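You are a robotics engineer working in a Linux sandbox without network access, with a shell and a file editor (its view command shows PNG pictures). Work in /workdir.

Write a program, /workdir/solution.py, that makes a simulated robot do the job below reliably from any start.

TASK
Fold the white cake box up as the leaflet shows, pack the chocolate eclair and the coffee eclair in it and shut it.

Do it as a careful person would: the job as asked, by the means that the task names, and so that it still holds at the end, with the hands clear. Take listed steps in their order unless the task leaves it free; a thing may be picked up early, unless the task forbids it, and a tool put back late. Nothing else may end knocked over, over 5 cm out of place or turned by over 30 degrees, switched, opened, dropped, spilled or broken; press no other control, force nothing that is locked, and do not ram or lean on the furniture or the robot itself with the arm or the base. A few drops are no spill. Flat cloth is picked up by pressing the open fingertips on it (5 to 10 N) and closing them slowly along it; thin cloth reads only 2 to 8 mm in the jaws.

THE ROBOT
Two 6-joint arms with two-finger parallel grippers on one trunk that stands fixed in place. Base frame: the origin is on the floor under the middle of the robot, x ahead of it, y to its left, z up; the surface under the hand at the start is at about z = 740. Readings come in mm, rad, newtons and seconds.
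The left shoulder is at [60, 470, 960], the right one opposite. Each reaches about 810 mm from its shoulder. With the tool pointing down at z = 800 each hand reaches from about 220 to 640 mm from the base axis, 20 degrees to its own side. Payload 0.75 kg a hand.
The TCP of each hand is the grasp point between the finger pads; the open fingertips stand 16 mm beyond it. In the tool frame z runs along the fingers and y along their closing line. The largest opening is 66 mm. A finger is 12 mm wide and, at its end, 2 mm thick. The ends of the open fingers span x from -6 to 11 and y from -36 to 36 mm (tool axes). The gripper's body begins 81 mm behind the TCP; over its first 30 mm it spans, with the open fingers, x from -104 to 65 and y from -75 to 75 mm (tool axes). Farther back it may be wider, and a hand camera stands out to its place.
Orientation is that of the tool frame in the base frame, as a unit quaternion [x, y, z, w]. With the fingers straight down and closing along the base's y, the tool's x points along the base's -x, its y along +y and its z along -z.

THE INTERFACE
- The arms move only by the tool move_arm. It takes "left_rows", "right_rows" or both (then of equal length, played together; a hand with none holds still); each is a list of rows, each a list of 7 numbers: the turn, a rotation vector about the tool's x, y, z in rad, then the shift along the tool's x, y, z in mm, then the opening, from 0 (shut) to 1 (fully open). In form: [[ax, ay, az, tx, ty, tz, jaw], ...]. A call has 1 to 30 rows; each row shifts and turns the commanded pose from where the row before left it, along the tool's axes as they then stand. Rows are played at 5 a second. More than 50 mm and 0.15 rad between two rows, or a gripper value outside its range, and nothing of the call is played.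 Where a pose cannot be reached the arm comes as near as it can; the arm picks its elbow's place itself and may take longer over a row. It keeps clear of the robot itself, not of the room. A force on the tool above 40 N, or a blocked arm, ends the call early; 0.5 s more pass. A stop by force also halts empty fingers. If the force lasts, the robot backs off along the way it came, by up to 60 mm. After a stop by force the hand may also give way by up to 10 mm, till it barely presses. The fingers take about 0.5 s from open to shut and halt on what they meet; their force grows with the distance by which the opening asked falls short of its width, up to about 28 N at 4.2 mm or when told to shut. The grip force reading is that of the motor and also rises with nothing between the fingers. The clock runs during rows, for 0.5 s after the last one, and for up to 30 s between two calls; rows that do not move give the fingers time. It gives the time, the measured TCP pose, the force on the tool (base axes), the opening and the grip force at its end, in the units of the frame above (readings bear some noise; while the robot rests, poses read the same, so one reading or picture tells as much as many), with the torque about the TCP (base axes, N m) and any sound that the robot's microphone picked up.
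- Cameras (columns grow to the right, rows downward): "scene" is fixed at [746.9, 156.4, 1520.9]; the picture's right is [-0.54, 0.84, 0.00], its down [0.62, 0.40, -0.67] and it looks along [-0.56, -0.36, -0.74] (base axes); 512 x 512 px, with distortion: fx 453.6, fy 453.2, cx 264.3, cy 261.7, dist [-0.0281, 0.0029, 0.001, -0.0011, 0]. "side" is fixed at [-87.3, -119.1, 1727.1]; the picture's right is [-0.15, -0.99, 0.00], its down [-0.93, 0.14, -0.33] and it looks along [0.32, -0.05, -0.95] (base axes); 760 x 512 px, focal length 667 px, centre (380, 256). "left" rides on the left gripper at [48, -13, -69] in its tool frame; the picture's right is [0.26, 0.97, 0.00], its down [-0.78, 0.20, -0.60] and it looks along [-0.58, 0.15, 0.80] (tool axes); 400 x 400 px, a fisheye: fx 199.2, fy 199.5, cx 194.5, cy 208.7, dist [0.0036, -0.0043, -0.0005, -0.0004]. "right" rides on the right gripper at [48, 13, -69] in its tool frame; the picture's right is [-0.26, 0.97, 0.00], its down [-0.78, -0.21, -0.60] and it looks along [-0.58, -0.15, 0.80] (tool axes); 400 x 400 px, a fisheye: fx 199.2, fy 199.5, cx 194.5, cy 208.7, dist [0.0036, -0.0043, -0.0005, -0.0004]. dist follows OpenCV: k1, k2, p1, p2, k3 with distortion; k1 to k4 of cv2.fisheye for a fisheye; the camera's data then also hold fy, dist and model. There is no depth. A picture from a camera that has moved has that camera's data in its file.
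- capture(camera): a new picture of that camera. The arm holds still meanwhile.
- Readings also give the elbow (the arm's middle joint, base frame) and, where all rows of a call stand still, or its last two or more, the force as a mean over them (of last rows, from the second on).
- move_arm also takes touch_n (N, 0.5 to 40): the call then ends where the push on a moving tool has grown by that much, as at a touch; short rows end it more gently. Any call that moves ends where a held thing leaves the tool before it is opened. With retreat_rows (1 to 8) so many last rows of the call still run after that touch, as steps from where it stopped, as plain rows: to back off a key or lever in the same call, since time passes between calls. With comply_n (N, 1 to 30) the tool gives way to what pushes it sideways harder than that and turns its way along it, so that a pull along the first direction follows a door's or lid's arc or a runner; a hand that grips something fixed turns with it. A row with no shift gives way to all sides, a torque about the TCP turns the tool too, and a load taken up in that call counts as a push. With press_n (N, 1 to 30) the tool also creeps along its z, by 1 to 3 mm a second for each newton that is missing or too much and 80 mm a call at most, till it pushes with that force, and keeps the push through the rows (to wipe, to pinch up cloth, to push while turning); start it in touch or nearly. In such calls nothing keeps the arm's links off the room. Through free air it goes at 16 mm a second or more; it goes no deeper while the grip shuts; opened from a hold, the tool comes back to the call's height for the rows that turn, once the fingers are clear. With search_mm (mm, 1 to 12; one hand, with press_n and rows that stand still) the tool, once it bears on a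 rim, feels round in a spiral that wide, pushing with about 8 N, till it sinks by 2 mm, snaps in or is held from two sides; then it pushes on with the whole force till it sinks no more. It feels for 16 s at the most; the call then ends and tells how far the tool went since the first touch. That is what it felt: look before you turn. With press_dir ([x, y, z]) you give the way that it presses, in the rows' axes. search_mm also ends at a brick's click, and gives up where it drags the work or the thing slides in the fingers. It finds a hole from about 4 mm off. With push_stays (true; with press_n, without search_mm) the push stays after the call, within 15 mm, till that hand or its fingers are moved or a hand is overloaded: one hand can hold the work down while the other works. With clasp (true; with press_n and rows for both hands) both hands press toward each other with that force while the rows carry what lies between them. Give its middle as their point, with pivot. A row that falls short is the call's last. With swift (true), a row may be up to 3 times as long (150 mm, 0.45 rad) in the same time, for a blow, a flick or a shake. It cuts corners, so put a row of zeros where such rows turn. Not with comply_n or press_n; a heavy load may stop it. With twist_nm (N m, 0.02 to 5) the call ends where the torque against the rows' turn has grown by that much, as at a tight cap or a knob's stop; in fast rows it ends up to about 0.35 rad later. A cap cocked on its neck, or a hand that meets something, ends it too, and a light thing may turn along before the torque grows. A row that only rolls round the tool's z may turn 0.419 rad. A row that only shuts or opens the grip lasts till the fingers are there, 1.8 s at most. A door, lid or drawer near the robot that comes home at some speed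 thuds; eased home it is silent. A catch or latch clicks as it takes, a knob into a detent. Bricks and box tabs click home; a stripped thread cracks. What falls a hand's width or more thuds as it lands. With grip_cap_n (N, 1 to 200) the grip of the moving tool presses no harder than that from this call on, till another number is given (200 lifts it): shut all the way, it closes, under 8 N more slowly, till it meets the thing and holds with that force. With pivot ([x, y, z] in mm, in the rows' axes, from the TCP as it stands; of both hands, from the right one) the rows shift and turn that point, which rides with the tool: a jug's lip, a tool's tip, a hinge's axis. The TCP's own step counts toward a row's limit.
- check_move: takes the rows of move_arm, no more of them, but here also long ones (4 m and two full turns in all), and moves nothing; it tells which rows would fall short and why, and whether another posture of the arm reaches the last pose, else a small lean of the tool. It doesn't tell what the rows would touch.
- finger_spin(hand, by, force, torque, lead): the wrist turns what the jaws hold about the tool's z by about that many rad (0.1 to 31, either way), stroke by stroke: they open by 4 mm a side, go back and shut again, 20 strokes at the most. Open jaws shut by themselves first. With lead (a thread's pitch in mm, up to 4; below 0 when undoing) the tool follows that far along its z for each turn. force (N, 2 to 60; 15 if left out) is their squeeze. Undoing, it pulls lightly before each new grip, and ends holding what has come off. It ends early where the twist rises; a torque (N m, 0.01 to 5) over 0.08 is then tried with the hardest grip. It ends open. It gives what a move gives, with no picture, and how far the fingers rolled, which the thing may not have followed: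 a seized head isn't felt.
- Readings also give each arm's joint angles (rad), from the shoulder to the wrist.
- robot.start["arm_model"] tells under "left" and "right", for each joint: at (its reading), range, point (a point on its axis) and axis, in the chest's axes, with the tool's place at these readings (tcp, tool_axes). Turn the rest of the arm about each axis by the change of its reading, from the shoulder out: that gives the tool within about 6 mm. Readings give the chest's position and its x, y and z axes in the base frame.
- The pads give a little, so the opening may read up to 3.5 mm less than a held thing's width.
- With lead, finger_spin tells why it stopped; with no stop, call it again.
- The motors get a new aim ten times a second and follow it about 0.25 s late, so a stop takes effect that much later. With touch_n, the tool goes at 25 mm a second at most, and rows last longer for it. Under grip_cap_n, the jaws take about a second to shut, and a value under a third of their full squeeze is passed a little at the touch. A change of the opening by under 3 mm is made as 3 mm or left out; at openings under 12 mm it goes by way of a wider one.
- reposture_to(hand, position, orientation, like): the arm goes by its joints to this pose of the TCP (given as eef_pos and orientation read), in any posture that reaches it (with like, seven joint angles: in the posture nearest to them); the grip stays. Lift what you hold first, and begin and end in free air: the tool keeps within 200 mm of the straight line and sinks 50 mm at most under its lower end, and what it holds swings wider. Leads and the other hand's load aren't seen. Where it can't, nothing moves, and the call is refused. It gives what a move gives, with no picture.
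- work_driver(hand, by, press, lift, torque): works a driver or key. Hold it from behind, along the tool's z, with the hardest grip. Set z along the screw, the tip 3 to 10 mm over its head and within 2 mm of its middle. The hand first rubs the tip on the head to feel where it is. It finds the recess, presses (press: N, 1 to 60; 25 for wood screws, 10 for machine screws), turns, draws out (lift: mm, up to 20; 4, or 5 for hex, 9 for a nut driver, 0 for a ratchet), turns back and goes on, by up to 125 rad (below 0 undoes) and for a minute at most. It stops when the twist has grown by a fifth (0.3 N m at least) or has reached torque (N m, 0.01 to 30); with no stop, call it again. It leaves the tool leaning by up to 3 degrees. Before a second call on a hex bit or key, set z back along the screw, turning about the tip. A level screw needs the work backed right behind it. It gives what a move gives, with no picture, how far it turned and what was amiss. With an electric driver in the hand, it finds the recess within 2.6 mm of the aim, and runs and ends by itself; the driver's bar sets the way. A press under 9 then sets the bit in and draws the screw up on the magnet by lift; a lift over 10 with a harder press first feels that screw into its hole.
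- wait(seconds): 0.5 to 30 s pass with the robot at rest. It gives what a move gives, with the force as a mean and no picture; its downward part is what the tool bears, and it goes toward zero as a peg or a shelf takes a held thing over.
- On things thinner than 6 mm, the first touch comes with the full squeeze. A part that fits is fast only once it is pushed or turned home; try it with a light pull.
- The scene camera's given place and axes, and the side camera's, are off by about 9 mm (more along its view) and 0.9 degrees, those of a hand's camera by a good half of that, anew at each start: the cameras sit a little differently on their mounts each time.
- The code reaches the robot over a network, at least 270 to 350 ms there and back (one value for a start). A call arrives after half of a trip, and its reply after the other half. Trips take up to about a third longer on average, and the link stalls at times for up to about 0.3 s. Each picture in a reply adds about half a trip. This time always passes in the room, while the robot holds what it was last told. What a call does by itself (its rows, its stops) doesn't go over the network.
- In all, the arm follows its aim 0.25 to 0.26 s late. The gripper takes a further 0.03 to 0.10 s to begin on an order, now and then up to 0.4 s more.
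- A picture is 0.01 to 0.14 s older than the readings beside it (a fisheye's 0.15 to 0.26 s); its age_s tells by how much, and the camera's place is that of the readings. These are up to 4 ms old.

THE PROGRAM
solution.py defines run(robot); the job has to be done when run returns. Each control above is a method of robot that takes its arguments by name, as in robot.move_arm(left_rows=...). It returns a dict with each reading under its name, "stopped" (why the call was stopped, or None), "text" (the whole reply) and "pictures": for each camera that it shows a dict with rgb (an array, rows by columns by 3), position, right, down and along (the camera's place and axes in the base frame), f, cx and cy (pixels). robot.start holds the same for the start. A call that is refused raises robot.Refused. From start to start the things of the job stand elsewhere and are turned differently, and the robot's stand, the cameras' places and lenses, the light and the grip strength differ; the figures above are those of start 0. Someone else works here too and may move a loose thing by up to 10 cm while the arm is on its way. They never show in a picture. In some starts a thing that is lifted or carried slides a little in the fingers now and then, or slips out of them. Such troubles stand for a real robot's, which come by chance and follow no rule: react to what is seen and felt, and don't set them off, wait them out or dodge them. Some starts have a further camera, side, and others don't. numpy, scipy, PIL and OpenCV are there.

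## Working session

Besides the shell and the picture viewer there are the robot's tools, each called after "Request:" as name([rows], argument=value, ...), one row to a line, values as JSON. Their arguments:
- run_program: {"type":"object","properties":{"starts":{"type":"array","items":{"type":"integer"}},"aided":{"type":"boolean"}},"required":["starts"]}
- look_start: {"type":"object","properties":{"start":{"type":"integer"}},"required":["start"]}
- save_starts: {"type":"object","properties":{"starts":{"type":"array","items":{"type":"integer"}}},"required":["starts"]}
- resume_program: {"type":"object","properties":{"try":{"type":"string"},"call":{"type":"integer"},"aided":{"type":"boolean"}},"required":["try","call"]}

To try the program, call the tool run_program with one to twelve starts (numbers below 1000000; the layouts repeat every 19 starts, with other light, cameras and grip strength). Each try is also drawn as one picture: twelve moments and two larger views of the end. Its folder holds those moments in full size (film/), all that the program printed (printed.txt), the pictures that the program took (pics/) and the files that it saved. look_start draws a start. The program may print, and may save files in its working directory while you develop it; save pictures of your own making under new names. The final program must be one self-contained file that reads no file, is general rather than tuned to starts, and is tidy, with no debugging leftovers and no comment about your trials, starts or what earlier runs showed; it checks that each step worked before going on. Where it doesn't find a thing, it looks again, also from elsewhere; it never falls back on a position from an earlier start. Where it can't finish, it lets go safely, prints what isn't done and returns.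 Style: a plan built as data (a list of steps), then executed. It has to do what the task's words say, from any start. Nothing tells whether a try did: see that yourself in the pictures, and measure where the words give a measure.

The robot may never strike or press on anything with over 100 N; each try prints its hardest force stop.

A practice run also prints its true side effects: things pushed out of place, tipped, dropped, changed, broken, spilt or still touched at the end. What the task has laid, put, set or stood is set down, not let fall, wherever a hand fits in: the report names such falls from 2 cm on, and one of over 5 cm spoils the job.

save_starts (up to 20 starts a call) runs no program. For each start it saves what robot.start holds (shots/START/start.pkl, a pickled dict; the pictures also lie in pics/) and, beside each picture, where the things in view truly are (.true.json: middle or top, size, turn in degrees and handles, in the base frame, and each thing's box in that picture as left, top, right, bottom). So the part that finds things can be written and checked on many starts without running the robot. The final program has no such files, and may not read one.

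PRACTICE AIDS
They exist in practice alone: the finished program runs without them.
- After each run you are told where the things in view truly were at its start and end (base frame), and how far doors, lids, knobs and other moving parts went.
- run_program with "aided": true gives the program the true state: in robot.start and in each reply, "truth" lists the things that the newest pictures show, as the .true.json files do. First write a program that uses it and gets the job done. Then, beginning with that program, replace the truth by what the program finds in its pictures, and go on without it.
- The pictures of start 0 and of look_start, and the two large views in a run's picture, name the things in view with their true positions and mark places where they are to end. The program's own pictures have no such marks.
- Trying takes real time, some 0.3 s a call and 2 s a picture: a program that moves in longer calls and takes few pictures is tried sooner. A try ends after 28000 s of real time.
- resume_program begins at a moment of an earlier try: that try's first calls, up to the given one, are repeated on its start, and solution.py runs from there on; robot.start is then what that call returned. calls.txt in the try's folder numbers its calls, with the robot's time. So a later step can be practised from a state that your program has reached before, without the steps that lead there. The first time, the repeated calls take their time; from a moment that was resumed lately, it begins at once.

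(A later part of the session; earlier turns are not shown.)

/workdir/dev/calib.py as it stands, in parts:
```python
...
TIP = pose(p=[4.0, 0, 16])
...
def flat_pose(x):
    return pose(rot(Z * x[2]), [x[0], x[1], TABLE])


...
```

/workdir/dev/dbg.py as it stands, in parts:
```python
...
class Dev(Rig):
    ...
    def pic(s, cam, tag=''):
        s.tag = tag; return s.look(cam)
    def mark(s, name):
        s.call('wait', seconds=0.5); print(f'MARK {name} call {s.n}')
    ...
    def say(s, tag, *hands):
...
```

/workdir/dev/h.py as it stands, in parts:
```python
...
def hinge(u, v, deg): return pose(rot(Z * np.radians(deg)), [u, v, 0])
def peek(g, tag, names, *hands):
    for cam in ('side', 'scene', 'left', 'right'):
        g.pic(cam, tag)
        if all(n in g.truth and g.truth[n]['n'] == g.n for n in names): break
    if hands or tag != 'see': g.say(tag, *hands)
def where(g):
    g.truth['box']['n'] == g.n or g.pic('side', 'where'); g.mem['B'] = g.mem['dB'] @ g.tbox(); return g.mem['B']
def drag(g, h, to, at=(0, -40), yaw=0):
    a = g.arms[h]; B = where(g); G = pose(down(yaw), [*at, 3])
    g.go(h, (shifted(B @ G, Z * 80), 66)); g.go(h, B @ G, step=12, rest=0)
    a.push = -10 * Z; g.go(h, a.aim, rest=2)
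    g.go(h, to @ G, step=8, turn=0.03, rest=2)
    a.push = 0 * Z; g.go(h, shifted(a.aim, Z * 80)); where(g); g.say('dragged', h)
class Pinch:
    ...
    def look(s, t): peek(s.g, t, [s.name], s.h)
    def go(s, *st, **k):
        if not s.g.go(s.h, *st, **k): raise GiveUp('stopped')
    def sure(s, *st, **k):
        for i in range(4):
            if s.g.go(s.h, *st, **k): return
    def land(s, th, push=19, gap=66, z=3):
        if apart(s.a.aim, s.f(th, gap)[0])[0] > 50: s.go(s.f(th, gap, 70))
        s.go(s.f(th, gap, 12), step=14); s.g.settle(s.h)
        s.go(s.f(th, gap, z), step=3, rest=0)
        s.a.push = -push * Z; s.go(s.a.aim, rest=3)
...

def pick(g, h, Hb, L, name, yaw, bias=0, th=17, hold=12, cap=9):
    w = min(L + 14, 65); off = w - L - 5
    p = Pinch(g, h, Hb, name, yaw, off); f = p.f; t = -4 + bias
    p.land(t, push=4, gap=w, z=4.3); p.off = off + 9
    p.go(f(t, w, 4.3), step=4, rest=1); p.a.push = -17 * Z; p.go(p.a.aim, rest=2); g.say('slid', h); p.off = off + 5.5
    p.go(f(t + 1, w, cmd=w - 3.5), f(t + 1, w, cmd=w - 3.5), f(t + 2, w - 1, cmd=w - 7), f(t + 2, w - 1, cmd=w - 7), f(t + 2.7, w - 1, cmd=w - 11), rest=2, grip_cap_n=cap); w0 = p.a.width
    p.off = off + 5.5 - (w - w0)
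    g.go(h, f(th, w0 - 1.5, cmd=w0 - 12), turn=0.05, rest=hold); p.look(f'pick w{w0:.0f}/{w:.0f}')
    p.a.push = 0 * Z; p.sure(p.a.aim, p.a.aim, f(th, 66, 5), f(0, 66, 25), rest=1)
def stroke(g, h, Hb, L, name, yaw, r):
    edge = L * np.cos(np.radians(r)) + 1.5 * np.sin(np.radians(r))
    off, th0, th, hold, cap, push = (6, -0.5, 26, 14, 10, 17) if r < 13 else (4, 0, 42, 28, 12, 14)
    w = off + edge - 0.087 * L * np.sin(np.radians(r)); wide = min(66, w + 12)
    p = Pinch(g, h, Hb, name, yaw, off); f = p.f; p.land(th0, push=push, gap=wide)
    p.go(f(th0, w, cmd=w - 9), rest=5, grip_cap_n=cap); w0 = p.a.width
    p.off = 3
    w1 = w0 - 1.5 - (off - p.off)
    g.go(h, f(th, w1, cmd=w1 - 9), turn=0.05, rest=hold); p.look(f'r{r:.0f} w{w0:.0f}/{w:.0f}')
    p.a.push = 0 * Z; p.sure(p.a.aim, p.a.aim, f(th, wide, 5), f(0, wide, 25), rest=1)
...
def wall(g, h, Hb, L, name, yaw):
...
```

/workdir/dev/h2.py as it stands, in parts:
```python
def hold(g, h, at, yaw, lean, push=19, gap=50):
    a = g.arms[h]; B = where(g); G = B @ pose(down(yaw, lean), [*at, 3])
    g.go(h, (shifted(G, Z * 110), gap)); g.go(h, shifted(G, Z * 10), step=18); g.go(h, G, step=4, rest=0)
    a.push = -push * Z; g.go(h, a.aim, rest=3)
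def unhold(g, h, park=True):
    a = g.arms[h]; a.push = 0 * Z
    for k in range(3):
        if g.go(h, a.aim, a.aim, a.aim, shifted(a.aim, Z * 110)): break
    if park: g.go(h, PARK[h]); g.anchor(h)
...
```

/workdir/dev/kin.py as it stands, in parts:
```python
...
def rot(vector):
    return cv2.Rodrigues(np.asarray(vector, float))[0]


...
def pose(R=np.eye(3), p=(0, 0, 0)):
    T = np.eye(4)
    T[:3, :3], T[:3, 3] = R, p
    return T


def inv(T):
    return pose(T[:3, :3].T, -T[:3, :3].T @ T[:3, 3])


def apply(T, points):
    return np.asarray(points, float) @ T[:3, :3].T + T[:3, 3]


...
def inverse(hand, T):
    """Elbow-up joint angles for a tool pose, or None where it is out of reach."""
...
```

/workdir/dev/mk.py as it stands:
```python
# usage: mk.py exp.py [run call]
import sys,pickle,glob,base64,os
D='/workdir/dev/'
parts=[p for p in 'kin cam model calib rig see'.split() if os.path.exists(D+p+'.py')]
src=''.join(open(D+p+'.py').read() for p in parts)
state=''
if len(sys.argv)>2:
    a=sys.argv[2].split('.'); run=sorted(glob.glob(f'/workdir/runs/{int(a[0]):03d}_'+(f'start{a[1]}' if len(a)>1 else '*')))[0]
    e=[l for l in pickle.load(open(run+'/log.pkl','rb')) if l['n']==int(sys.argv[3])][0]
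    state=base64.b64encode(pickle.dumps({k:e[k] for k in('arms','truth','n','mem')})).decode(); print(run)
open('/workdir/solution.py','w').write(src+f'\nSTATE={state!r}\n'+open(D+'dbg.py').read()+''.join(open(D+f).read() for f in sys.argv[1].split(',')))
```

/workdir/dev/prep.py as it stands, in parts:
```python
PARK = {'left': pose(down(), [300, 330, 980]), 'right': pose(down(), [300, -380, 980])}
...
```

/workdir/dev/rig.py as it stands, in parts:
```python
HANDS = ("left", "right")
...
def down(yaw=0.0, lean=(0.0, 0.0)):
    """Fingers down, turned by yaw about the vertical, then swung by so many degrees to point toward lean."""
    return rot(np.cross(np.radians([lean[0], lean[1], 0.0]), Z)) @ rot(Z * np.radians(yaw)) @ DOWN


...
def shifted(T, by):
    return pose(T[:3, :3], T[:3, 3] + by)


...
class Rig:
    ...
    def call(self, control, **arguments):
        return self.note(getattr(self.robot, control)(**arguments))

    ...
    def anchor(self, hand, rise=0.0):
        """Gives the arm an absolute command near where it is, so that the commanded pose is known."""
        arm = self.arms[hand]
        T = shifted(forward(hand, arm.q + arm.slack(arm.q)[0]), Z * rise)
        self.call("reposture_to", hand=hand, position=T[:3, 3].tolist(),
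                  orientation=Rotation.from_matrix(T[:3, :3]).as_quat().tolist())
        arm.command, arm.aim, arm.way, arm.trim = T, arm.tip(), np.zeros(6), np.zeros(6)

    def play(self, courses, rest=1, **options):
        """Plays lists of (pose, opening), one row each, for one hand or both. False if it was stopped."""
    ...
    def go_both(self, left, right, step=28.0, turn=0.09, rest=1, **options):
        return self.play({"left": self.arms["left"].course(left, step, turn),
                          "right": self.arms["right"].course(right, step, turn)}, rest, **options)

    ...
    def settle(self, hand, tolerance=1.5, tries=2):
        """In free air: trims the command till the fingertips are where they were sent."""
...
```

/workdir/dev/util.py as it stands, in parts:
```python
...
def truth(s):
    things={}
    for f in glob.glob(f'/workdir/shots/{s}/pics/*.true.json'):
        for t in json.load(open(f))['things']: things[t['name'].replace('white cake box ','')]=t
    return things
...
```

Request:
resume_program(try="039_start2", call=366, aided=true)

```text
start 2: the program ran to its end; ended at 857 s after 23 calls; force stops 0; side effects: cake box front is still touched; cake box inner is still touched; picture: runs/040_start2/film.png
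truly, at the start (base frame, mm): white cake box middle [349.0, -236.0, 741.0], turned -177.0 degrees; chocolate eclair middle [478.0, 201.0, 756.0], turned -105.0 degrees; white cake box inside top [349.0, -238.0, 743.0], turned -177.0 degrees; coffee eclair middle [458.0, 127.0, 756.0], turned -105.0 degrees; white cake box left side middle [455.0, -230.0, 741.0], turned to 0.0 degrees (shut 90.0, open 0.0); white cake box left back ear middle [461.0, -341.0, 741.0], turned to 0.0 degrees (shut 90.0, open 0.0); white cake box back wall middle [355.0, -347.0, 741.0], turned to -0.0 degrees (shut 90.0, open 0.0); white cake box left front ear middle [448.0, -118.0, 741.0], turned to -0.0 degrees (shut 90.0, open 0.0); cake box leaflet middle [674.0, -267.0, 873.0], turned -89.0 degrees; white cake box front wall middle [343.0, -125.0, 741.0], turned to -0.0 degrees (shut 90.0, open 0.0); small baking tray middle [468.0, 164.0, 745.0], turned -105.0 degrees; white cake box right side middle [243.0, -242.0, 741.0], turned to 0.0 degrees (shut 90.0, open 0.0); white cake box left lid wing middle [457.0, -451.0, 741.0], turned to 0.0 degrees (shut 90.0, open 0.0); white cake box wall top middle [341.0, -97.0, 741.0], turned to -0.0 degrees (shut 90.0, open 0.0); white cake box right back ear middle [249.0, -352.0, 741.0], turned to 0.0 degrees (shut 90.0, open 0.0); white cake box lid middle [361.0, -453.0, 741.0], turned to 0.0 degrees (shut 90.0, open 0.0)
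truly, at the end (base frame, mm): white cake box middle [373.0, -179.0, 743.0], turned -177.0 degrees; chocolate eclair middle [478.0, 201.0, 756.0], turned -105.0 degrees; white cake box inside top [373.0, -181.0, 744.0], turned -177.0 degrees; coffee eclair middle [458.0, 127.0, 756.0], turned -105.0 degrees; white cake box inner wall middle [369.0, -108.0, 776.0], turned to 102.8 degrees (shut 90.0, open 0.0); white cake box front wall middle [368.0, -92.0, 768.0], turned to 87.8 degrees (shut 90.0, open 0.0); white cake box right front ear middle [315.0, -99.0, 769.0], turned to 89.4 degrees (shut 90.0, open 0.0); white cake box wall top middle [368.0, -93.0, 795.0], turned to 48.5 degrees (shut 90.0, open 0.0); white cake box left side middle [455.0, -174.0, 767.0], turned to 87.9 degrees (shut 90.0, open 0.0); white cake box right side middle [291.0, -184.0, 767.0], turned to 87.9 degrees (shut 90.0, open 0.0); white cake box left back ear middle [434.0, -265.0, 768.0], turned to 77.1 degrees (shut 90.0, open 0.0); white cake box right back ear middle [323.0, -271.0, 768.0], turned to 77.5 degrees (shut 90.0, open 0.0); white cake box back wall middle [379.0, -290.0, 742.0], turned to 0.0 degrees (shut 90.0, open 0.0); cake box leaflet middle [674.0, -267.0, 873.0], turned -89.0 degrees; white cake box lid middle [385.0, -396.0, 742.0], turned to 0.2 degrees (shut 90.0, open 0.0); white cake box left lid wing middle [481.0, -394.0, 742.0], turned to 0.1 degrees (shut 90.0, open 0.0)
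truly, parts that move: white cake box left side turns from 90 (shut) to 0 (open) degrees: 0 at the start, 0 to 88.1 on the way, 87.9 at the end; white cake box left back ear turns from 90 (shut) to 0 (open) degrees: 0 at the start, 0 to 77.2 on the way, 77.1 at the end; white cake box back wall turns from 90 (shut) to 0 (open) degrees: -0 at the start, -1.8 to -0 on the way, 0 at the end; white cake box left front ear turns from 90 (shut) to 0 (open) degrees: -0 at the start, -0 to 90 on the way, 89.8 at the end; white cake box front wall turns from 90 (shut) to 0 (open) degrees: -0 at the start, -0 to 90.5 on the way, 87.8 at the end; white cake box right side turns from 90 (shut) to 0 (open) degrees: 0 at the start, 0 to 88.1 on the way, 87.9 at the end; white cake box left lid wing turns from 90 (shut) to 0 (open) degrees: 0 at the start, 0 to 0.1 on the way, 0.1 at the end; white cake box wall top turns from 90 (shut) to 0 (open) degrees: -0 at the start, -0 to 63.1 on the way, 48.5 at the end
[373] above: l -18,80,12 e -0,1,-0 w8.7 g17 F -9,29,8 r 52,70,67 e 0,-0,-1 w0.0 g25 F -11,-5,3 | back=-2 far back ear=77 far front ear=90 far side=88 front=90 inner=118 lid=-1 near back ear=78 near front ear=90 near side=88 top=62 | 377,-187,748 4 t3
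[376] 8: l -18,80,12 e -0,1,0 w8.4 g16 F -8,27,8 r 51,85,55 e -1,3,-1 w0.0 g25 F -8,-3,11 |  | 375,-187,750 4 t4
[378] 16: l -18,80,11 e -0,1,-1 w8.4 g16 F -7,27,8 r 52,85,54 e -0,3,-2 w0.0 g25 F -7,-3,18 |  | 375,-187,750 4 t4
[380] 24: l -18,81,11 e -1,2,-2 w8.4 g16 F -8,28,7 r 52,86,55 e -0,4,-1 w0.0 g25 F -2,-0,24 | inner=117 top=63 | 375,-187,750 4 t5
[382] 30: l -18,81,11 e -1,2,-2 w8.4 g16 F -8,29,7 r 51,86,54 e -1,4,-2 w0.0 g24 F -1,-1,28 |  | 375,-187,750 4 t4
[387] off: l -20,80,12 e -2,1,-0 w8.7 g16 F -7,27,8 r 54,60,79 e 2,0,-1 w0.0 g25 F 11,6,-8 |  | 374,-187,748 4 t4
[389] open: l -18,79,14 e -1,0,1 w30.4 g2 F -5,15,4 r 53,60,80 e 1,0,-0 w0.0 g25 F 10,5,-8 | back=0 front=88 inner=103 lid=0 near front ear=89 top=48 | 373,-179,743 3
```

```bash
cd /workdir && cat > dev/e9.py <<'E'
def main(g):
    B = where(g); h = 'left'; a = g.arms[h]; N = ['front', 'inner']
    r = g.arms['right']
    g.go(h, (B @ pose(down(0, (27, 0)), [-24, 82, 15]), 8), step=2, turn=0.02, rest=4); peek(g, 'upright', N, *HANDS); B = where(g)
    g.go('right', shifted(r.aim, [0, -20, 70]))
    P = lambda v, z: (B @ pose(down(-90, (-18, 20)), [60, v, z]), 0)
    g.go('right', P(50, 110)); g.go('right', P(80, 68), step=12); g.settle('right'); peek(g, 'above', N, *HANDS)
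    print(apply(inv(B), apply(g.mem['dB'], g.truth['top']['centre'])))
    g.go('right', P(80, 55), step=2)
    for f in (8, 16, 24, 30):
        r.push = -f * Z; g.go('right', r.aim, rest=10); peek(g, f'{f}', N, *HANDS)
    g.pic('right'); g.pic('left'); g.pic('scene')
    r.push = 0 * Z; g.go('right', r.aim, r.aim, r.aim, P(70, 90)); peek(g, 'off', N, *HANDS)
    a.push = 0 * Z; g.go(h, (a.aim, 30), rest=10); peek(g, 'open', N, *HANDS)
E
python3 dev/mk.py prep.py,h.py,h2.py,e9.py 39 366
```

```text
/workdir/runs/039_start2
```

Request:
resume_program(try="039_start2", call=366, aided=true)

```text
start 2: the program ran to its end; ended at 820 s after 1 calls; force stops 0; side effects: cake box front is still touched; cake box inner is still touched; picture: runs/041_start2/film.png
truly, at the start (base frame, mm): white cake box middle [349.0, -236.0, 741.0], turned -177.0 degrees; chocolate eclair middle [478.0, 201.0, 756.0], turned -105.0 degrees; white cake box inside top [349.0, -238.0, 743.0], turned -177.0 degrees; coffee eclair middle [458.0, 127.0, 756.0], turned -105.0 degrees; white cake box left side middle [455.0, -230.0, 741.0], turned to 0.0 degrees (shut 90.0, open 0.0); white cake box left back ear middle [461.0, -341.0, 741.0], turned to 0.0 degrees (shut 90.0, open 0.0); white cake box back wall middle [355.0, -347.0, 741.0], turned to -0.0 degrees (shut 90.0, open 0.0); white cake box left front ear middle [448.0, -118.0, 741.0], turned to -0.0 degrees (shut 90.0, open 0.0); cake box leaflet middle [674.0, -267.0, 873.0], turned -89.0 degrees; white cake box front wall middle [343.0, -125.0, 741.0], turned to -0.0 degrees (shut 90.0, open 0.0); small baking tray middle [468.0, 164.0, 745.0], turned -105.0 degrees; white cake box right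 side middle [243.0, -242.0, 741.0], turned to 0.0 degrees (shut 90.0, open 0.0); white cake box left lid wing middle [457.0, -451.0, 741.0], turned to 0.0 degrees (shut 90.0, open 0.0); white cake box wall top middle [341.0, -97.0, 741.0], turned to -0.0 degrees (shut 90.0, open 0.0); white cake box right back ear middle [249.0, -352.0, 741.0], turned to 0.0 degrees (shut 90.0, open 0.0); white cake box lid middle [361.0, -453.0, 741.0], turned to 0.0 degrees (shut 90.0, open 0.0)
truly, at the end (base frame, mm): white cake box middle [378.0, -185.0, 747.0], turned -175.0 degrees; chocolate eclair middle [478.0, 201.0, 756.0], turned -105.0 degrees; white cake box inside top [378.0, -187.0, 749.0], turned -175.0 degrees; coffee eclair middle [458.0, 127.0, 756.0], turned -105.0 degrees; white cake box front wall middle [370.0, -99.0, 772.0], turned to 90.5 degrees (shut 90.0, open 0.0); white cake box inner wall middle [370.0, -106.0, 775.0], turned to 119.0 degrees (shut 90.0, open 0.0); white cake box right front ear middle [317.0, -108.0, 773.0], turned to 90.0 degrees (shut 90.0, open 0.0); white cake box wall top middle [370.0, -103.0, 798.0], turned to 60.5 degrees (shut 90.0, open 0.0); white cake box right back ear middle [331.0, -279.0, 772.0], turned to 77.5 degrees (shut 90.0, open 0.0); white cake box left front ear middle [423.0, -98.0, 773.0], turned to 90.0 degrees (shut 90.0, open 0.0); white cake box left back ear middle [441.0, -269.0, 772.0], turned to 77.2 degrees (shut 90.0, open 0.0); white cake box back wall middle [388.0, -296.0, 746.0], turned to -0.9 degrees (shut 90.0, open 0.0); white cake box right side middle [296.0, -193.0, 772.0], turned to 87.9 degrees (shut 90.0, open 0.0); white cake box left side middle [460.0, -178.0, 771.0], turned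 to 87.9 degrees (shut 90.0, open 0.0); white cake box lid middle [398.0, -402.0, 744.0], turned to -0.0 degrees (shut 90.0, open 0.0); white cake box right lid wing middle [303.0, -414.0, 744.0], turned to 0.1 degrees (shut 90.0, open 0.0)
truly, parts that move: white cake box left side turns from 90 (shut) to 0 (open) degrees: 0 at the start, 0 to 87.9 on the way, 87.9 at the end; white cake box left back ear turns from 90 (shut) to 0 (open) degrees: 0 at the start, 0 to 77.2 on the way, 77.2 at the end; white cake box back wall turns from 90 (shut) to 0 (open) degrees: -0 at the start, -0.9 to -0 on the way, -0.9 at the end; white cake box left front ear turns from 90 (shut) to 0 (open) degrees: -0 at the start, -0 to 90 on the way, 90 at the end; white cake box front wall turns from 90 (shut) to 0 (open) degrees: -0 at the start, -0 to 90.5 on the way, 90.5 at the end; white cake box right side turns from 90 (shut) to 0 (open) degrees: 0 at the start, 0 to 87.9 on the way, 87.9 at the end; white cake box left lid wing turns from 90 (shut) to 0 (open) degrees: 0 at the start, 0 to 0 on the way, 0 at the end; white cake box wall top turns from 90 (shut) to 0 (open) degrees: -0 at the start, -0 to 60.5 on the way, 60.5 at the end
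GIVEUP the left hand cannot reach [344. -99. 754.]
```

```bash
cd /workdir && sed -i 's/\[-24, 82, 15\]), 8), step=2/[-40, 115, 15]), 8), step=2/' dev/e9.py && python3 - <<'E'
exec(open('/workdir/dev/util.py').read()); exec(open('/workdir/dev/rig.py').read())
for lean in [(0,0),(15,0),(27,0),(35,0),(27,-5),(0,-10),(20,-10)]:
    out=[]
    for x in (280,320,360,400):
        y=100
        while inverse('left',pose(down(0,lean),[x,y,755])@inv(TIP)) is not None: y-=2
        out.append(y)
    print(lean,out)
E
python3 dev/mk.py prep.py,h.py,h2.py,e9.py 39 366
```

```text
(0, 0) [-88, -70, -48, -24]
(15, 0) [-106, -94, -76, -56]
(27, 0) [-114, -104, -92, -76]
(35, 0) [-116, -108, -96, -82]
(27, -5) [-132, -122, -110, -94]
(0, -10) [-126, -108, -86, -60]
(20, -10) [-146, -134, -120, -102]
/workdir/runs/039_start2
```

Request:
resume_program(try="039_start2", call=366, aided=true)

```text
start 2: the program ran to its end; ended at 860 s after 25 calls; force stops 0; side effects: none; picture: runs/042_start2/film.png
truly, at the start (base frame, mm): white cake box middle [349.0, -236.0, 741.0], turned -177.0 degrees; chocolate eclair middle [478.0, 201.0, 756.0], turned -105.0 degrees; white cake box inside top [349.0, -238.0, 743.0], turned -177.0 degrees; coffee eclair middle [458.0, 127.0, 756.0], turned -105.0 degrees; white cake box left side middle [455.0, -230.0, 741.0], turned to 0.0 degrees (shut 90.0, open 0.0); white cake box left back ear middle [461.0, -341.0, 741.0], turned to 0.0 degrees (shut 90.0, open 0.0); white cake box back wall middle [355.0, -347.0, 741.0], turned to -0.0 degrees (shut 90.0, open 0.0); white cake box left front ear middle [448.0, -118.0, 741.0], turned to -0.0 degrees (shut 90.0, open 0.0); cake box leaflet middle [674.0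, -267.0, 873.0], turned -89.0 degrees; white cake box front wall middle [343.0, -125.0, 741.0], turned to -0.0 degrees (shut 90.0, open 0.0); small baking tray middle [468.0, 164.0, 745.0], turned -105.0 degrees; white cake box right side middle [243.0, -242.0, 741.0], turned to 0.0 degrees (shut 90.0, open 0.0); white cake box left lid wing middle [457.0, -451.0, 741.0], turned to 0.0 degrees (shut 90.0, open 0.0); white cake box wall top middle [341.0, -97.0, 741.0], turned to -0.0 degrees (shut 90.0, open 0.0); white cake box right back ear middle [249.0, -352.0, 741.0], turned to 0.0 degrees (shut 90.0, open 0.0); white cake box lid middle [361.0, -453.0, 741.0], turned to 0.0 degrees (shut 90.0, open 0.0)
truly, at the end (base frame, mm): white cake box middle [352.0, -150.0, 741.0], turned -174.0 degrees; chocolate eclair middle [478.0, 201.0, 756.0], turned -105.0 degrees; white cake box inside top [352.0, -152.0, 743.0], turned -174.0 degrees; coffee eclair middle [458.0, 127.0, 756.0], turned -105.0 degrees; white cake box inner wall middle [344.0, -71.0, 767.0], turned to 98.9 degrees (shut 90.0, open 0.0); white cake box front wall middle [343.0, -64.0, 766.0], turned to 89.5 degrees (shut 90.0, open 0.0); white cake box right front ear middle [291.0, -73.0, 767.0], turned to 89.6 degrees (shut 90.0, open 0.0); white cake box wall top middle [343.0, -67.0, 791.0], turned to 80.1 degrees (shut 90.0, open 0.0); white cake box right side middle [271.0, -159.0, 766.0], turned to 88.9 degrees (shut 90.0, open 0.0); white cake box left side middle [434.0, -141.0, 766.0], turned to 88.9 degrees (shut 90.0, open 0.0); white cake box left back ear middle [416.0, -233.0, 766.0], turned to 77.1 degrees (shut 90.0, open 0.0); white cake box right back ear middle [307.0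, -244.0, 766.0], turned to 77.5 degrees (shut 90.0, open 0.0); white cake box back wall middle [364.0, -261.0, 742.0], turned to 0.0 degrees (shut 90.0, open 0.0); small baking tray middle [468.0, 164.0, 745.0], turned -105.0 degrees; white cake box lid middle [375.0, -366.0, 742.0], turned to -0.0 degrees (shut 90.0, open 0.0); white cake box left lid wing middle [471.0, -359.0, 742.0], turned to 0.2 degrees (shut 90.0, open 0.0)
truly, parts that move: white cake box left side turns from 90 (shut) to 0 (open) degrees: 0 at the start, 0 to 88.9 on the way, 88.9 at the end; white cake box left back ear turns from 90 (shut) to 0 (open) degrees: 0 at the start, 0 to 77.2 on the way, 77.1 at the end; white cake box back wall turns from 90 (shut) to 0 (open) degrees: -0 at the start, -0.9 to 0.2 on the way, 0 at the end; white cake box left front ear turns from 90 (shut) to 0 (open) degrees: -0 at the start, -0 to 90 on the way, 89.6 at the end; white cake box front wall turns from 90 (shut) to 0 (open) degrees: -0 at the start, -0 to 90.5 on the way, 89.5 at the end; white cake box right side turns from 90 (shut) to 0 (open) degrees: 0 at the start, 0 to 88.9 on the way, 88.9 at the end; white cake box left lid wing turns from 90 (shut) to 0 (open) degrees: 0 at the start, 0 to 0.2 on the way, 0.2 at the end; white cake box wall top turns from 90 (shut) to 0 (open) degrees: -0 at the start, -0 to 81.5 on the way, 80.1 at the end
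[369] upright: l -40,119,10 e 0,4,-5 w8.7 g7 F -0,4,-3 r -3,-45,48 e -1,-2,-1 w49.0 g0 F 4,2,-5 | far back ear=77 far front ear=90 far side=88 front=90 inner=119 near back ear=78 near front ear=90 near side=88 top=61 | 354,-148,742 6
[375] above: l -18,79,12 e 0,3,-3 w8.7 g7 F -1,1,-2 r 59,81,66 e -1,1,-2 w0.0 g18 F -10,-8,-0 | top=60 | 354,-149,744 6
[-0.5 81.5 55. ]
[378] 8: l -20,79,12 e -2,2,-3 w8.7 g7 F 0,-0,-3 r 61,81,56 e 1,1,1 w0.0 g18 F 6,4,13 | top=61 | 352,-150,744 6 t2
[380] 16: l -20,79,12 e -2,2,-3 w8.7 g7 F 0,-0,-4 r 60,81,55 e 0,1,-0 w0.0 g19 F 6,3,20 | inner=118 top=62 | 352,-150,744 6 t2
[382] 24: l -20,79,12 e -2,2,-3 w9.0 g7 F 0,-0,-4 r 60,81,54 e 0,1,-1 w0.0 g18 F -6,-5,26 | inner=108 top=72 | 352,-150,744 6 t1
   TEXT heard: click, click
[384] 30: l -19,79,12 e -1,3,-3 w9.0 g7 F -1,0,-4 r 60,80,53 e 0,0,-2 w0.0 g18 F -4,-4,30 | far side=89 inner=99 near side=89 top=81 | 352,-150,743 6 t1
[389] off: l -20,79,12 e -2,2,-3 w9.0 g7 F -0,-0,-3 r 63,69,91 e 3,-1,1 w0.0 g18 F 17,12,-5 | top=82 | 352,-150,743 6 t1
[391] open: l -19,77,15 e -1,1,-0 w29.9 g0 F 1,-1,-6 r 63,69,92 e 3,-1,2 w0.0 g19 F 14,10,-5 | top=80 | 352,-150,741 6
```

```bash
cd /workdir && cat >> dev/h.py <<'E'
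def press(g, h, Hb, L, name, yaw, top=168, off=46, s=29):
    p = Pinch(g, h, Hb, name, yaw, off)
    def at(phi, squeeze=2):
        t = np.radians(phi); x, z = off + s * np.cos(t) + 1.5 * np.sin(t), s * np.sin(t) - 1.5 * np.cos(t) - 1.5
        gap = np.hypot(x, z); return p.f(np.degrees(np.arctan2(z, x)), gap, cmd=gap - squeeze)
    p.land(15, push=15, gap=66); p.go(p.f(20, 62), rest=0, grip_cap_n=28)
    g.play({h: [at(t) for t in np.arange(80, top + 1, 4)]}, rest=3); g.call('wait', seconds=8); p.look('press')
    p.sure(*[at(t, 0) for t in np.arange(top, 100, -12)], rest=0)
    p.a.push = 0 * Z; p.sure(p.a.aim, p.a.aim, p.f(25, 66, 8), p.f(15, 66, 70), rest=1); g.anchor(h); p.look('pressed')
E
cat > dev/e10.py <<'E'
def main(g):
    g.go('left', shifted(g.arms['left'].aim, Z * 90)); g.go_both([PARK['left']], [PARK['right']]); g.anchor('left'); g.anchor('right'); g.mark('clicked')
    drag(g, 'right', flat_pose([390, -160, 0]), at=(0, -40), yaw=-90)
    for Hb, name, yaw in [(hinge(0, -299.1, -90), 'flap', 90), (hinge(77.2, -232, 0), 'far wing', 90), (hinge(-77.2, -232, 180), 'near wing', -90)]:
        wall(g, 'right', Hb, 40, name, yaw); press(g, 'right', Hb, 40, name, yaw); g.mark('pressed ' + name)
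E
python3 dev/mk.py prep.py,h.py,h2.py,e10.py 42 391
```

```text
/workdir/runs/042_start2
```

Request:
resume_program(try="042_start2", call=391, aided=true)

```text
start 2: the program ran to its end; ended at 1311 s after 209 calls; force stops 0; side effects: none; picture: runs/043_start2/film.png
truly, at the start (base frame, mm): white cake box middle [349.0, -236.0, 741.0], turned -177.0 degrees; chocolate eclair middle [478.0, 201.0, 756.0], turned -105.0 degrees; white cake box inside top [349.0, -238.0, 743.0], turned -177.0 degrees; coffee eclair middle [458.0, 127.0, 756.0], turned -105.0 degrees; white cake box left side middle [455.0, -230.0, 741.0], turned to 0.0 degrees (shut 90.0, open 0.0); white cake box left back ear middle [461.0, -341.0, 741.0], turned to 0.0 degrees (shut 90.0, open 0.0); white cake box back wall middle [355.0, -347.0, 741.0], turned to -0.0 degrees (shut 90.0, open 0.0); white cake box left front ear middle [448.0, -118.0, 741.0], turned to -0.0 degrees (shut 90.0, open 0.0); cake box leaflet middle [674.0, -267.0, 873.0], turned -89.0 degrees; white cake box front wall middle [343.0, -125.0, 741.0], turned to -0.0 degrees (shut 90.0, open 0.0); small baking tray middle [468.0, 164.0, 745.0], turned -105.0 degrees; white cake box right side middle [243.0, -242.0, 741.0], turned to 0.0 degrees (shut 90.0, open 0.0); white cake box left lid wing middle [457.0, -451.0, 741.0], turned to 0.0 degrees (shut 90.0, open 0.0); white cake box wall top middle [341.0, -97.0, 741.0], turned to -0.0 degrees (shut 90.0, open 0.0); white cake box right back ear middle [249.0, -352.0, 741.0], turned to 0.0 degrees (shut 90.0, open 0.0); white cake box lid middle [361.0, -453.0, 741.0], turned to 0.0 degrees (shut 90.0, open 0.0)
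truly, at the end (base frame, mm): white cake box middle [332.0, -115.0, 742.0], turned 175.0 degrees; chocolate eclair middle [478.0, 201.0, 756.0], turned -105.0 degrees; white cake box inside top [332.0, -117.0, 743.0], turned 175.0 degrees; coffee eclair middle [458.0, 127.0, 756.0], turned -105.0 degrees; white cake box right lid wing middle [217.0, -327.0, 742.0], turned to 0.5 degrees (shut 90.0, open 0.0); white cake box lid middle [313.0, -332.0, 741.0], turned to 0.0 degrees (shut 90.0, open 0.0); white cake box lid flap middle [307.0, -410.0, 761.0], turned to 99.8 degrees (shut 90.0, open 0.0); white cake box right back ear middle [269.0, -200.0, 767.0], turned to 77.1 degrees (shut 90.0, open 0.0); white cake box back wall middle [322.0, -226.0, 742.0], turned to -0.0 degrees (shut 90.0, open 0.0); white cake box left lid wing middle [386.0, -341.0, 760.0], turned to 100.2 degrees (shut 90.0, open 0.0); white cake box left back ear middle [379.0, -209.0, 767.0], turned to 76.8 degrees (shut 90.0, open 0.0); white cake box right side middle [250.0, -108.0, 766.0], turned to 88.7 degrees (shut 90.0, open 0.0); white cake box left side middle [414.0, -122.0, 766.0], turned to 88.7 degrees (shut 90.0, open 0.0); white cake box inner wall middle [339.0, -36.0, 768.0], turned to 99.4 degrees (shut 90.0, open 0.0); white cake box wall top middle [339.0, -32.0, 791.0], turned to 79.6 degrees (shut 90.0, open 0.0); white cake box front wall middle [339.0, -29.0, 766.0], turned to 89.5 degrees (shut 90.0, open 0.0)
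truly, parts that move: white cake box left side turns from 90 (shut) to 0 (open) degrees: 0 at the start, 0 to 88.9 on the way, 88.7 at the end; white cake box left back ear turns from 90 (shut) to 0 (open) degrees: 0 at the start, 0 to 77.2 on the way, 76.8 at the end; white cake box back wall turns from 90 (shut) to 0 (open) degrees: -0 at the start, -0.9 to 1.2 on the way, -0 at the end; white cake box left front ear turns from 90 (shut) to 0 (open) degrees: -0 at the start, -0 to 90 on the way, 89.6 at the end; white cake box front wall turns from 90 (shut) to 0 (open) degrees: -0 at the start, -0 to 90.5 on the way, 89.5 at the end; white cake box right side turns from 90 (shut) to 0 (open) degrees: 0 at the start, 0 to 88.9 on the way, 88.7 at the end; white cake box left lid wing turns from 90 (shut) to 0 (open) degrees: 0 at the start, 0 to 167.2 on the way, 100.2 at the end; white cake box wall top turns from 90 (shut) to 0 (open) degrees: -0 at the start, -0 to 81.5 on the way, 79.6 at the end
 | 384,-142,742 4
[454] r40 w26/33: r -3,-304,6 e -3,1,-4 w13.9 g1 F -6,-2,8 | flap=110 | 383,-141,742 4
[459] r64 closed: r 0,-299,11 e 0,-1,0 w1.7 g32 F 8,0,-1 | flap=90 | 378,-135,742 6
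[462] wrench: r 1,-284,11 e 1,1,-1 w1.7 g32 F -5,-3,4 | flap=142 lid=3 | 379,-129,741 6
[466] done: r -0,-300,81 e 0,0,0 w29.9 g0 F 5,0,-0 | flap=84 lid=0 | 374,-137,742 7
MARK flap call 467
[475] press: r -3,-268,4 e -3,-6,-2 w15.9 g0 F 6,0,1 | flap=167 | 373,-137,742 7
[479] pressed: r -1,-287,78 e 0,0,0 w65.5 g0 F 2,-0,-3 | flap=100 | 374,-130,742 7
MARK pressed flap call 480
[488] slid: r 86,-233,-0 e 0,-1,-3 w53.9 g1 F 14,1,4 |  | 372,-129,742 6
[491] pick w49/54: r 83,-235,6 e -8,-3,-4 w37.1 g0 F 0,1,13 |  | 373,-129,742 6
[500] slid: r 84,-232,-1 e -2,-0,-4 w53.9 g0 F 11,3,3 |  | 368,-126,742 4
[503] pick w53/54: r 82,-234,7 e -6,-2,-3 w42.3 g0 F -0,0,11 |  | 370,-126,742 4
[510] slid: r 87,-232,-0 e 1,-0,-2 w54.2 g1 F 15,4,3 |  | 367,-124,742 3
[513] pick w47/54: r 85,-234,6 e -6,-2,-4 w35.4 g0 F -0,-1,6 | far wing=1 | 368,-124,742 3
[521] slid: r 85,-232,0 e -1,-0,-2 w54.2 g0 F 10,3,4 |  | 364,-122,741 2
[524] pick w48/54: r 85,-234,6 e -6,-2,-4 w37.4 g1 F -0,1,12 | far wing=2 | 366,-122,742 2
[532] slid: r 83,-232,-1 e -3,-0,-4 w53.9 g0 F 12,4,4 | far wing=1 | 360,-119,742 0
[535] pick w53/54: r 81,-233,6 e -8,-1,-4 w40.0 g0 F -3,-1,10 | far wing=2 | 362,-119,742 0
[543] slid: r 86,-233,1 e 0,-1,-1 w54.8 g1 F 9,3,5 | near wing=1 | 358,-117,741 -2
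[546] pick w46/54: r 87,-235,7 e -5,-3,-2 w45.5 g5 F 4,2,12 | far wing=24 | 357,-116,742 -2
[554] r8 w50/45: r 90,-234,10 e -5,-2,-3 w36.5 g0 F 1,-2,3 | far wing=15 | 354,-114,742 -3
[564] r15 w39/42: r 87,-234,15 e -0,-2,-1 w37.1 g10 F -1,-2,18 | far wing=58 | 351,-112,742 -5
[573] r31 w33/37: r 86,-234,13 e 0,-2,-0 w31.0 g10 F -1,-2,18 | far wing=76 | 347,-111,742 -6
[577] r31 closed: r 79,-230,19 e 3,2,8 w6.1 g27 F -2,-1,14 | far wing=74 | 339,-110,742 -6
[580] wrench: r 61,-231,12 e -1,1,-0 w1.7 g32 F 2,0,6 | far wing=144 | 339,-112,742 -5
[584] done: r 75,-231,79 e 0,0,0 w29.9 g0 F 0,1,-2 | far wing=86 near wing=0 | 335,-114,742 -4
MARK far wing call 585
[593] press: r 39,-235,5 e -1,-3,-1 w18.0 g0 F -2,-1,4 | far wing=167 | 333,-115,742 -5
[597] pressed: r 61,-234,77 e 0,0,0 w66.1 g0 F 2,0,-3 | far wing=100 | 332,-115,742 -5
MARK pressed far wing call 598
   TEXT right hand out of reach, approached as far as the arm can: row 6 (row 6: the arm would meet the robot's body; short by 6.0 mm and 0.0 rad)
GIVEUP short
```

```bash
cd /workdir && head -12 runs/043_start2/printed.txt | cut -c1-200; python3 - <<'E'
s=open('dev/h.py').read()
old=s[s.index('def pick('):s.index('def stroke(')]
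new='''def pick(g, h, Hb, L, name, yaw, bias=0, th=24, hold=8, cap=14, push=22, pull=5):
    w = 65; off = w - L - 5
    p = Pinch(g, h, Hb, name, yaw, off); f = p.f; t = -3.5 + bias
    p.land(t, push=4, gap=w, z=4.3); p.off = off + 8
    p.go(f(t, w, 4.3), step=4, rest=1); p.a.push = -push * Z; p.go(p.a.aim, rest=3); g.say('slid', h)
    rows = []; slide = w - L - 3
    for k, tilt in enumerate([t, t + 0.7, t + 1.4, t + 2.1, t + 3.2, *np.arange(2, th, 2.9), th]):
        done = slide * np.clip((k - 2) / 10, 0, 1); p.off = w - L - done + pull
        rows.append(f(tilt, w - done, cmd=w - done - min(7, 3.2 * (k + 1))))
    ok = g.play({h: rows}, rest=hold, grip_cap_n=cap); p.look(f'pick')
    p.a.push = 0 * Z; p.sure(p.a.aim, p.a.aim, p.a.aim, f(th, w - slide, 9, cmd=w - slide + 4), f(th - 6, 66, 14), f(0, 66, 25), rest=1)
def carry(g, h, to, at=(81.5, 0), yaw=90):
    B = where(g); G = pose(down(yaw), [*at, 28])
    g.go(h, (shifted(B @ G, Z * 70), 30)); g.go(h, B @ G, step=14); g.settle(h); g.go(h, (B @ G, 0), rest=4, grip_cap_n=20)
    g.go(h, to @ G, step=10, turn=0.04, rest=2); g.settle(h); g.go(h, (to @ G, 30), rest=2); g.go(h, shifted(to @ G, Z * 70)); where(g); g.say('carried', h)
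'''
open('dev/h.py','w').write(s.replace(old,new))
E
cat > dev/e10.py <<'E'
def main(g):
    carry(g, 'right', flat_pose([400, -160, 0]))
    for Hb, name, yaw in [(hinge(-77.2, -232, 180), 'near wing', -90)]:
        wall(g, 'right', Hb, 40, name, yaw); press(g, 'right', Hb, 40, name, yaw); g.mark('pressed ' + name)
    carry(g, 'right', flat_pose([360, -130, 0])); g.go('right', PARK['right']); g.anchor('right'); peek(g, 'end', ['x']); g.mark('wings')
E
python3 dev/mk.py prep.py,h.py,h2.py,e10.py 43 598
```

```text
MARK clicked call 396
[401] dragged: r 10,-48,81 e -1,-0,-2 w66.1 g0 F -2,-1,-8 | far back ear=77 far front ear=90 far side=89 front=90 inner=99 near back ear=78 near front ear=90 near side=89 top=80 | 384,-162,741 2
[413] slid: r -1,-309,0 e -1,-1,-2 w53.9 g0 F 2,-0,16 |  | 383,-154,742 2
[416] pick w50/54: r -2,-308,8 e -2,4,-2 w49.0 g8 F -12,0,23 | flap=26 | 383,-154,741 2
[424] r9 w51/45: r -1,-318,10 e -1,-1,-3 w39.1 g6 F -6,-3,13 | flap=36 near back ear=77 | 384,-151,742 3
[435] r18 w46/42: r -4,-313,14 e -4,-0,-3 w37.1 g9 F -6,-0,10 | flap=54 | 384,-144,742 3
[444] r27 w42/39: r -4,-312,13 e -4,-1,-3 w31.9 g6 F -8,-2,10 | flap=72 | 384,-142,742 4
[454] r40 w26/33: r -3,-304,6 e -3,1,-4 w13.9 g1 F -6,-2,8 | flap=110 | 383,-141,742 4
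[459] r64 closed: r 0,-299,11 e 0,-1,0 w1.7 g32 F 8,0,-1 | flap=90 | 378,-135,742 6
[462] wrench: r 1,-284,11 e 1,1,-1 w1.7 g32 F -5,-3,4 | flap=142 lid=3 | 379,-129,741 6
[466] done: r -0,-300,81 e 0,0,0 w29.9 g0 F 5,0,-0 | flap=84 lid=0 | 374,-137,742 7
MARK flap call 467
/workdir/runs/043_start2
```

Request:
resume_program(try="043_start2", call=598, aided=true)

```text
start 2: the program ran to its end; ended at 1488 s after 83 calls; force stops 0; side effects: none; picture: runs/044_start2/film.png
truly, at the start (base frame, mm): white cake box middle [349.0, -236.0, 741.0], turned -177.0 degrees; chocolate eclair middle [478.0, 201.0, 756.0], turned -105.0 degrees; white cake box inside top [349.0, -238.0, 743.0], turned -177.0 degrees; coffee eclair middle [458.0, 127.0, 756.0], turned -105.0 degrees; white cake box left side middle [455.0, -230.0, 741.0], turned to 0.0 degrees (shut 90.0, open 0.0); white cake box left back ear middle [461.0, -341.0, 741.0], turned to 0.0 degrees (shut 90.0, open 0.0); white cake box back wall middle [355.0, -347.0, 741.0], turned to -0.0 degrees (shut 90.0, open 0.0); white cake box left front ear middle [448.0, -118.0, 741.0], turned to -0.0 degrees (shut 90.0, open 0.0); cake box leaflet middle [674.0, -267.0, 873.0], turned -89.0 degrees; white cake box front wall middle [343.0, -125.0, 741.0], turned to -0.0 degrees (shut 90.0, open 0.0); small baking tray middle [468.0, 164.0, 745.0], turned -105.0 degrees; white cake box right side middle [243.0, -242.0, 741.0], turned to 0.0 degrees (shut 90.0, open 0.0); white cake box left lid wing middle [457.0, -451.0, 741.0], turned to 0.0 degrees (shut 90.0, open 0.0); white cake box wall top middle [341.0, -97.0, 741.0], turned to -0.0 degrees (shut 90.0, open 0.0); white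 cake box right back ear middle [249.0, -352.0, 741.0], turned to 0.0 degrees (shut 90.0, open 0.0); white cake box lid middle [361.0, -453.0, 741.0], turned to 0.0 degrees (shut 90.0, open 0.0)
truly, at the end (base frame, mm): white cake box middle [366.0, -142.0, 742.0], turned -179.0 degrees; chocolate eclair middle [478.0, 201.0, 756.0], turned -105.0 degrees; white cake box inside top [366.0, -144.0, 743.0], turned -179.0 degrees; coffee eclair middle [458.0, 127.0, 756.0], turned -105.0 degrees; white cake box right lid wing middle [295.0, -363.0, 760.0], turned to 99.0 degrees (shut 90.0, open 0.0); white cake box lid flap middle [370.0, -437.0, 761.0], turned to 99.7 degrees (shut 90.0, open 0.0); white cake box lid middle [369.0, -359.0, 741.0], turned to 0.0 degrees (shut 90.0, open 0.0); white cake box left lid wing middle [446.0, -361.0, 761.0], turned to 91.0 degrees (shut 90.0, open 0.0); white cake box right back ear middle [312.0, -232.0, 767.0], turned to 77.1 degrees (shut 90.0, open 0.0); white cake box back wall middle [367.0, -253.0, 742.0], turned to -0.1 degrees (shut 90.0, open 0.0); white cake box left back ear middle [422.0, -231.0, 766.0], turned to 76.7 degrees (shut 90.0, open 0.0); white cake box right side middle [284.0, -143.0, 766.0], turned to 88.7 degrees (shut 90.0, open 0.0); small baking tray middle [468.0, 164.0, 745.0], turned -105.0 degrees; white cake box left side middle [448.0, -141.0, 766.0], turned to 89.2 degrees (shut 90.0, open 0.0); white cake box wall top middle [365.0, -58.0, 791.0], turned to 79.4 degrees (shut 90.0, open 0.0); white cake box right front ear middle [312.0, -59.0, 767.0], turned to 89.6 degrees (shut 90.0, open 0.0)
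truly, parts that move: white cake box left side turns from 90 (shut) to 0 (open) degrees: 0 at the start, 0 to 89.2 on the way, 89.2 at the end; white cake box left back ear turns from 90 (shut) to 0 (open) degrees: 0 at the start, 0 to 77.1 on the way, 76.7 at the end; white cake box back wall turns from 90 (shut) to 0 (open) degrees: -0 at the start, -0.2 to 1.2 on the way, -0.1 at the end; white cake box left front ear turns from 90 (shut) to 0 (open) degrees: -0 at the start, -0 to -0 on the way, -0 at the end; white cake box front wall turns from 90 (shut) to 0 (open) degrees: -0 at the start, -0 to 89.5 on the way, 89.5 at the end; white cake box right side turns from 90 (shut) to 0 (open) degrees: 0 at the start, 0 to 88.9 on the way, 88.7 at the end; white cake box left lid wing turns from 90 (shut) to 0 (open) degrees: 0 at the start, 0 to 167.2 on the way, 91 at the end; white cake box wall top turns from 90 (shut) to 0 (open) degrees: -0 at the start, -0 to 80.1 on the way, 79.4 at the end
[608] carried: r 81,-2,98 e -0,0,-0 w30.2 g0 F -0,0,-7 | far back ear=77 far front ear=90 far side=89 far wing=100 flap=100 front=90 inner=99 near back ear=77 near front ear=90 near side=89 top=80 | 407,-168,741 0
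[619] slid: r -86,-232,0 e -4,0,-2 w65.0 g0 F -3,1,23 |  | 407,-168,742 0
[621] pick: r -90,-231,11 e -1,1,-0 w46.1 g10 F 2,0,23 | inner=100 near wing=33 | 406,-168,742 0
[631] r15 w42/42: r -90,-231,15 e -1,1,-1 w37.1 g9 F -5,0,14 | near wing=58 | 410,-166,742 1
[640] r31 w38/37: r -89,-231,13 e -1,1,-1 w29.6 g11 F -7,-0,15 | near wing=77 | 412,-166,742 2
[645] r44 closed: r -64,-231,20 e 11,1,9 w2.0 g32 F -4,-1,22 | near wing=85 | 420,-161,742 4
[648] wrench: r -61,-232,11 e 0,-0,-2 w2.0 g32 F -7,-1,5 | far wing=91 near wing=144 | 411,-166,741 3
[652] done: r -78,-232,81 e 0,0,0 w29.9 g0 F 1,-0,-2 | near wing=86 | 411,-164,741 3
MARK near wing call 653
[661] press: r -45,-233,5 e -5,-1,-1 w17.7 g0 F 6,0,6 | near wing=165 top=79 | 411,-164,742 3
[665] pressed: r -63,-233,79 e 0,0,0 w66.1 g0 F 3,0,-2 | near wing=99 | 418,-163,742 3
MARK pressed near wing call 666
[674] carried: r 80,-0,97 e -2,-1,-1 w30.2 g0 F 0,-1,-8 |  | 366,-142,742 1
[680] end: |  | 366,-142,742 1
MARK wings call 681
```

```bash
cd /workdir; cat >> dev/h2.py <<'E'
def lidpt(total, l, out=3.5):
    b = np.radians(min(total, 90.5)); t = np.radians(total)
    return np.array([0, -86.6 - 49 * np.cos(b) - l * np.cos(t) - out * np.sin(t), 1.5 + 49 * np.sin(b) + l * np.sin(t) - out * np.cos(t)])
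def backwall(g):
    hold(g, 'left', (0, 0), 90, (5, -27)); B = where(g); h = 'right'; N = ['back', 'lid']
    G = lambda b, gap, up=0: (B @ pose(p=[0, -86.6, 1.5]) @ pose(rot(-X * np.radians(b))) @ pose(down(0, (0, -8)), [0, -209.5 + up * 0.14, 17 + up]), gap)
    g.go(h, G(0, 30, 70)); g.go(h, G(0, 30), step=14); g.settle(h); g.go(h, G(0, 0), rest=3, grip_cap_n=20)
    g.play({h: [G(b, 0) for b in np.arange(0, 33, 2)]}, rest=30); peek(g, 'lifted', N, *HANDS)
    g.play({h: [G(b, 0) for b in np.arange(30, 15, -3)]}); g.go(h, G(16, 30), G(16, 30, 60)); peek(g, 'rest', N)
    P = lambda p, t: (B @ pose(down(0, (0, t)), p), 0)
    g.go(h, P([0, -340, 150], 30), P([0, -325, 25], 50)); g.go(h, P([0, -283, 22], 50), step=8, grip_cap_n=200); b0 = 8
    for b1 in (40, 70, 92):
        g.play({h: [P(lidpt(b, 148 - b * 0.3), 50) for b in np.arange(b0, b1 + 0.1, 2)]}, rest=2); b0 = b1; peek(g, f'{b1}', N, *HANDS)
    g.call('wait', seconds=8)
    g.play({h: [P(lidpt(b, 120), 50) for b in np.arange(90, 40, -6)]}); peek(g, 'rest', N); unhold(g, 'left', park=False); g.mark('back wall')
E
cat > dev/e10.py <<'E'
def main(g):
    backwall(g)
    B = where(g); h = 'right'; N = ['back', 'lid']; a = g.arms['left']
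    G = B @ pose(down(90, (0, -42)), [0, 85, 52])
    g.go('left', (shifted(G, Z * 60), 50)); g.go('left', shifted(G, Z * 10), step=12); g.settle('left'); g.go('left', G, step=3); a.push = -16 * Z; g.go('left', G, rest=3); g.mark('held')
    P = lambda b: (B @ pose(down(0, (0, np.interp(b, [90, 135, 180], [50, 35, 10]))), lidpt(b, np.interp(b, [45, 130, 180], [140, 115, 125]))), 0); b0 = 45
    for b1 in (90, 120, 140, 155, 168, 175, 182):
        g.play({h: [P(b) for b in np.arange(b0, b1 + 0.1, 1.5)]}, rest=2); b0 = b1; peek(g, f'{b1}', N, *HANDS)
    g.arms[h].push = -6 * Z; g.go(h, g.arms[h].aim, rest=3); g.call('wait', seconds=8); peek(g, 'pressed', N, *HANDS); g.mark('shut')
    g.arms[h].push = 0 * Z; g.go(h, shifted(g.arms[h].aim, Z * 25), step=5); peek(g, 'off', N, *HANDS)
    g.go(h, shifted(g.arms[h].aim, [0, -50, 100]), step=10); unhold(g, 'left'); g.go(h, PARK[h]); peek(g, 'end', ['x'])
E
python3 dev/mk.py prep.py,h.py,h2.py,e10.py 44 681
```

```text
/workdir/runs/044_start2
```

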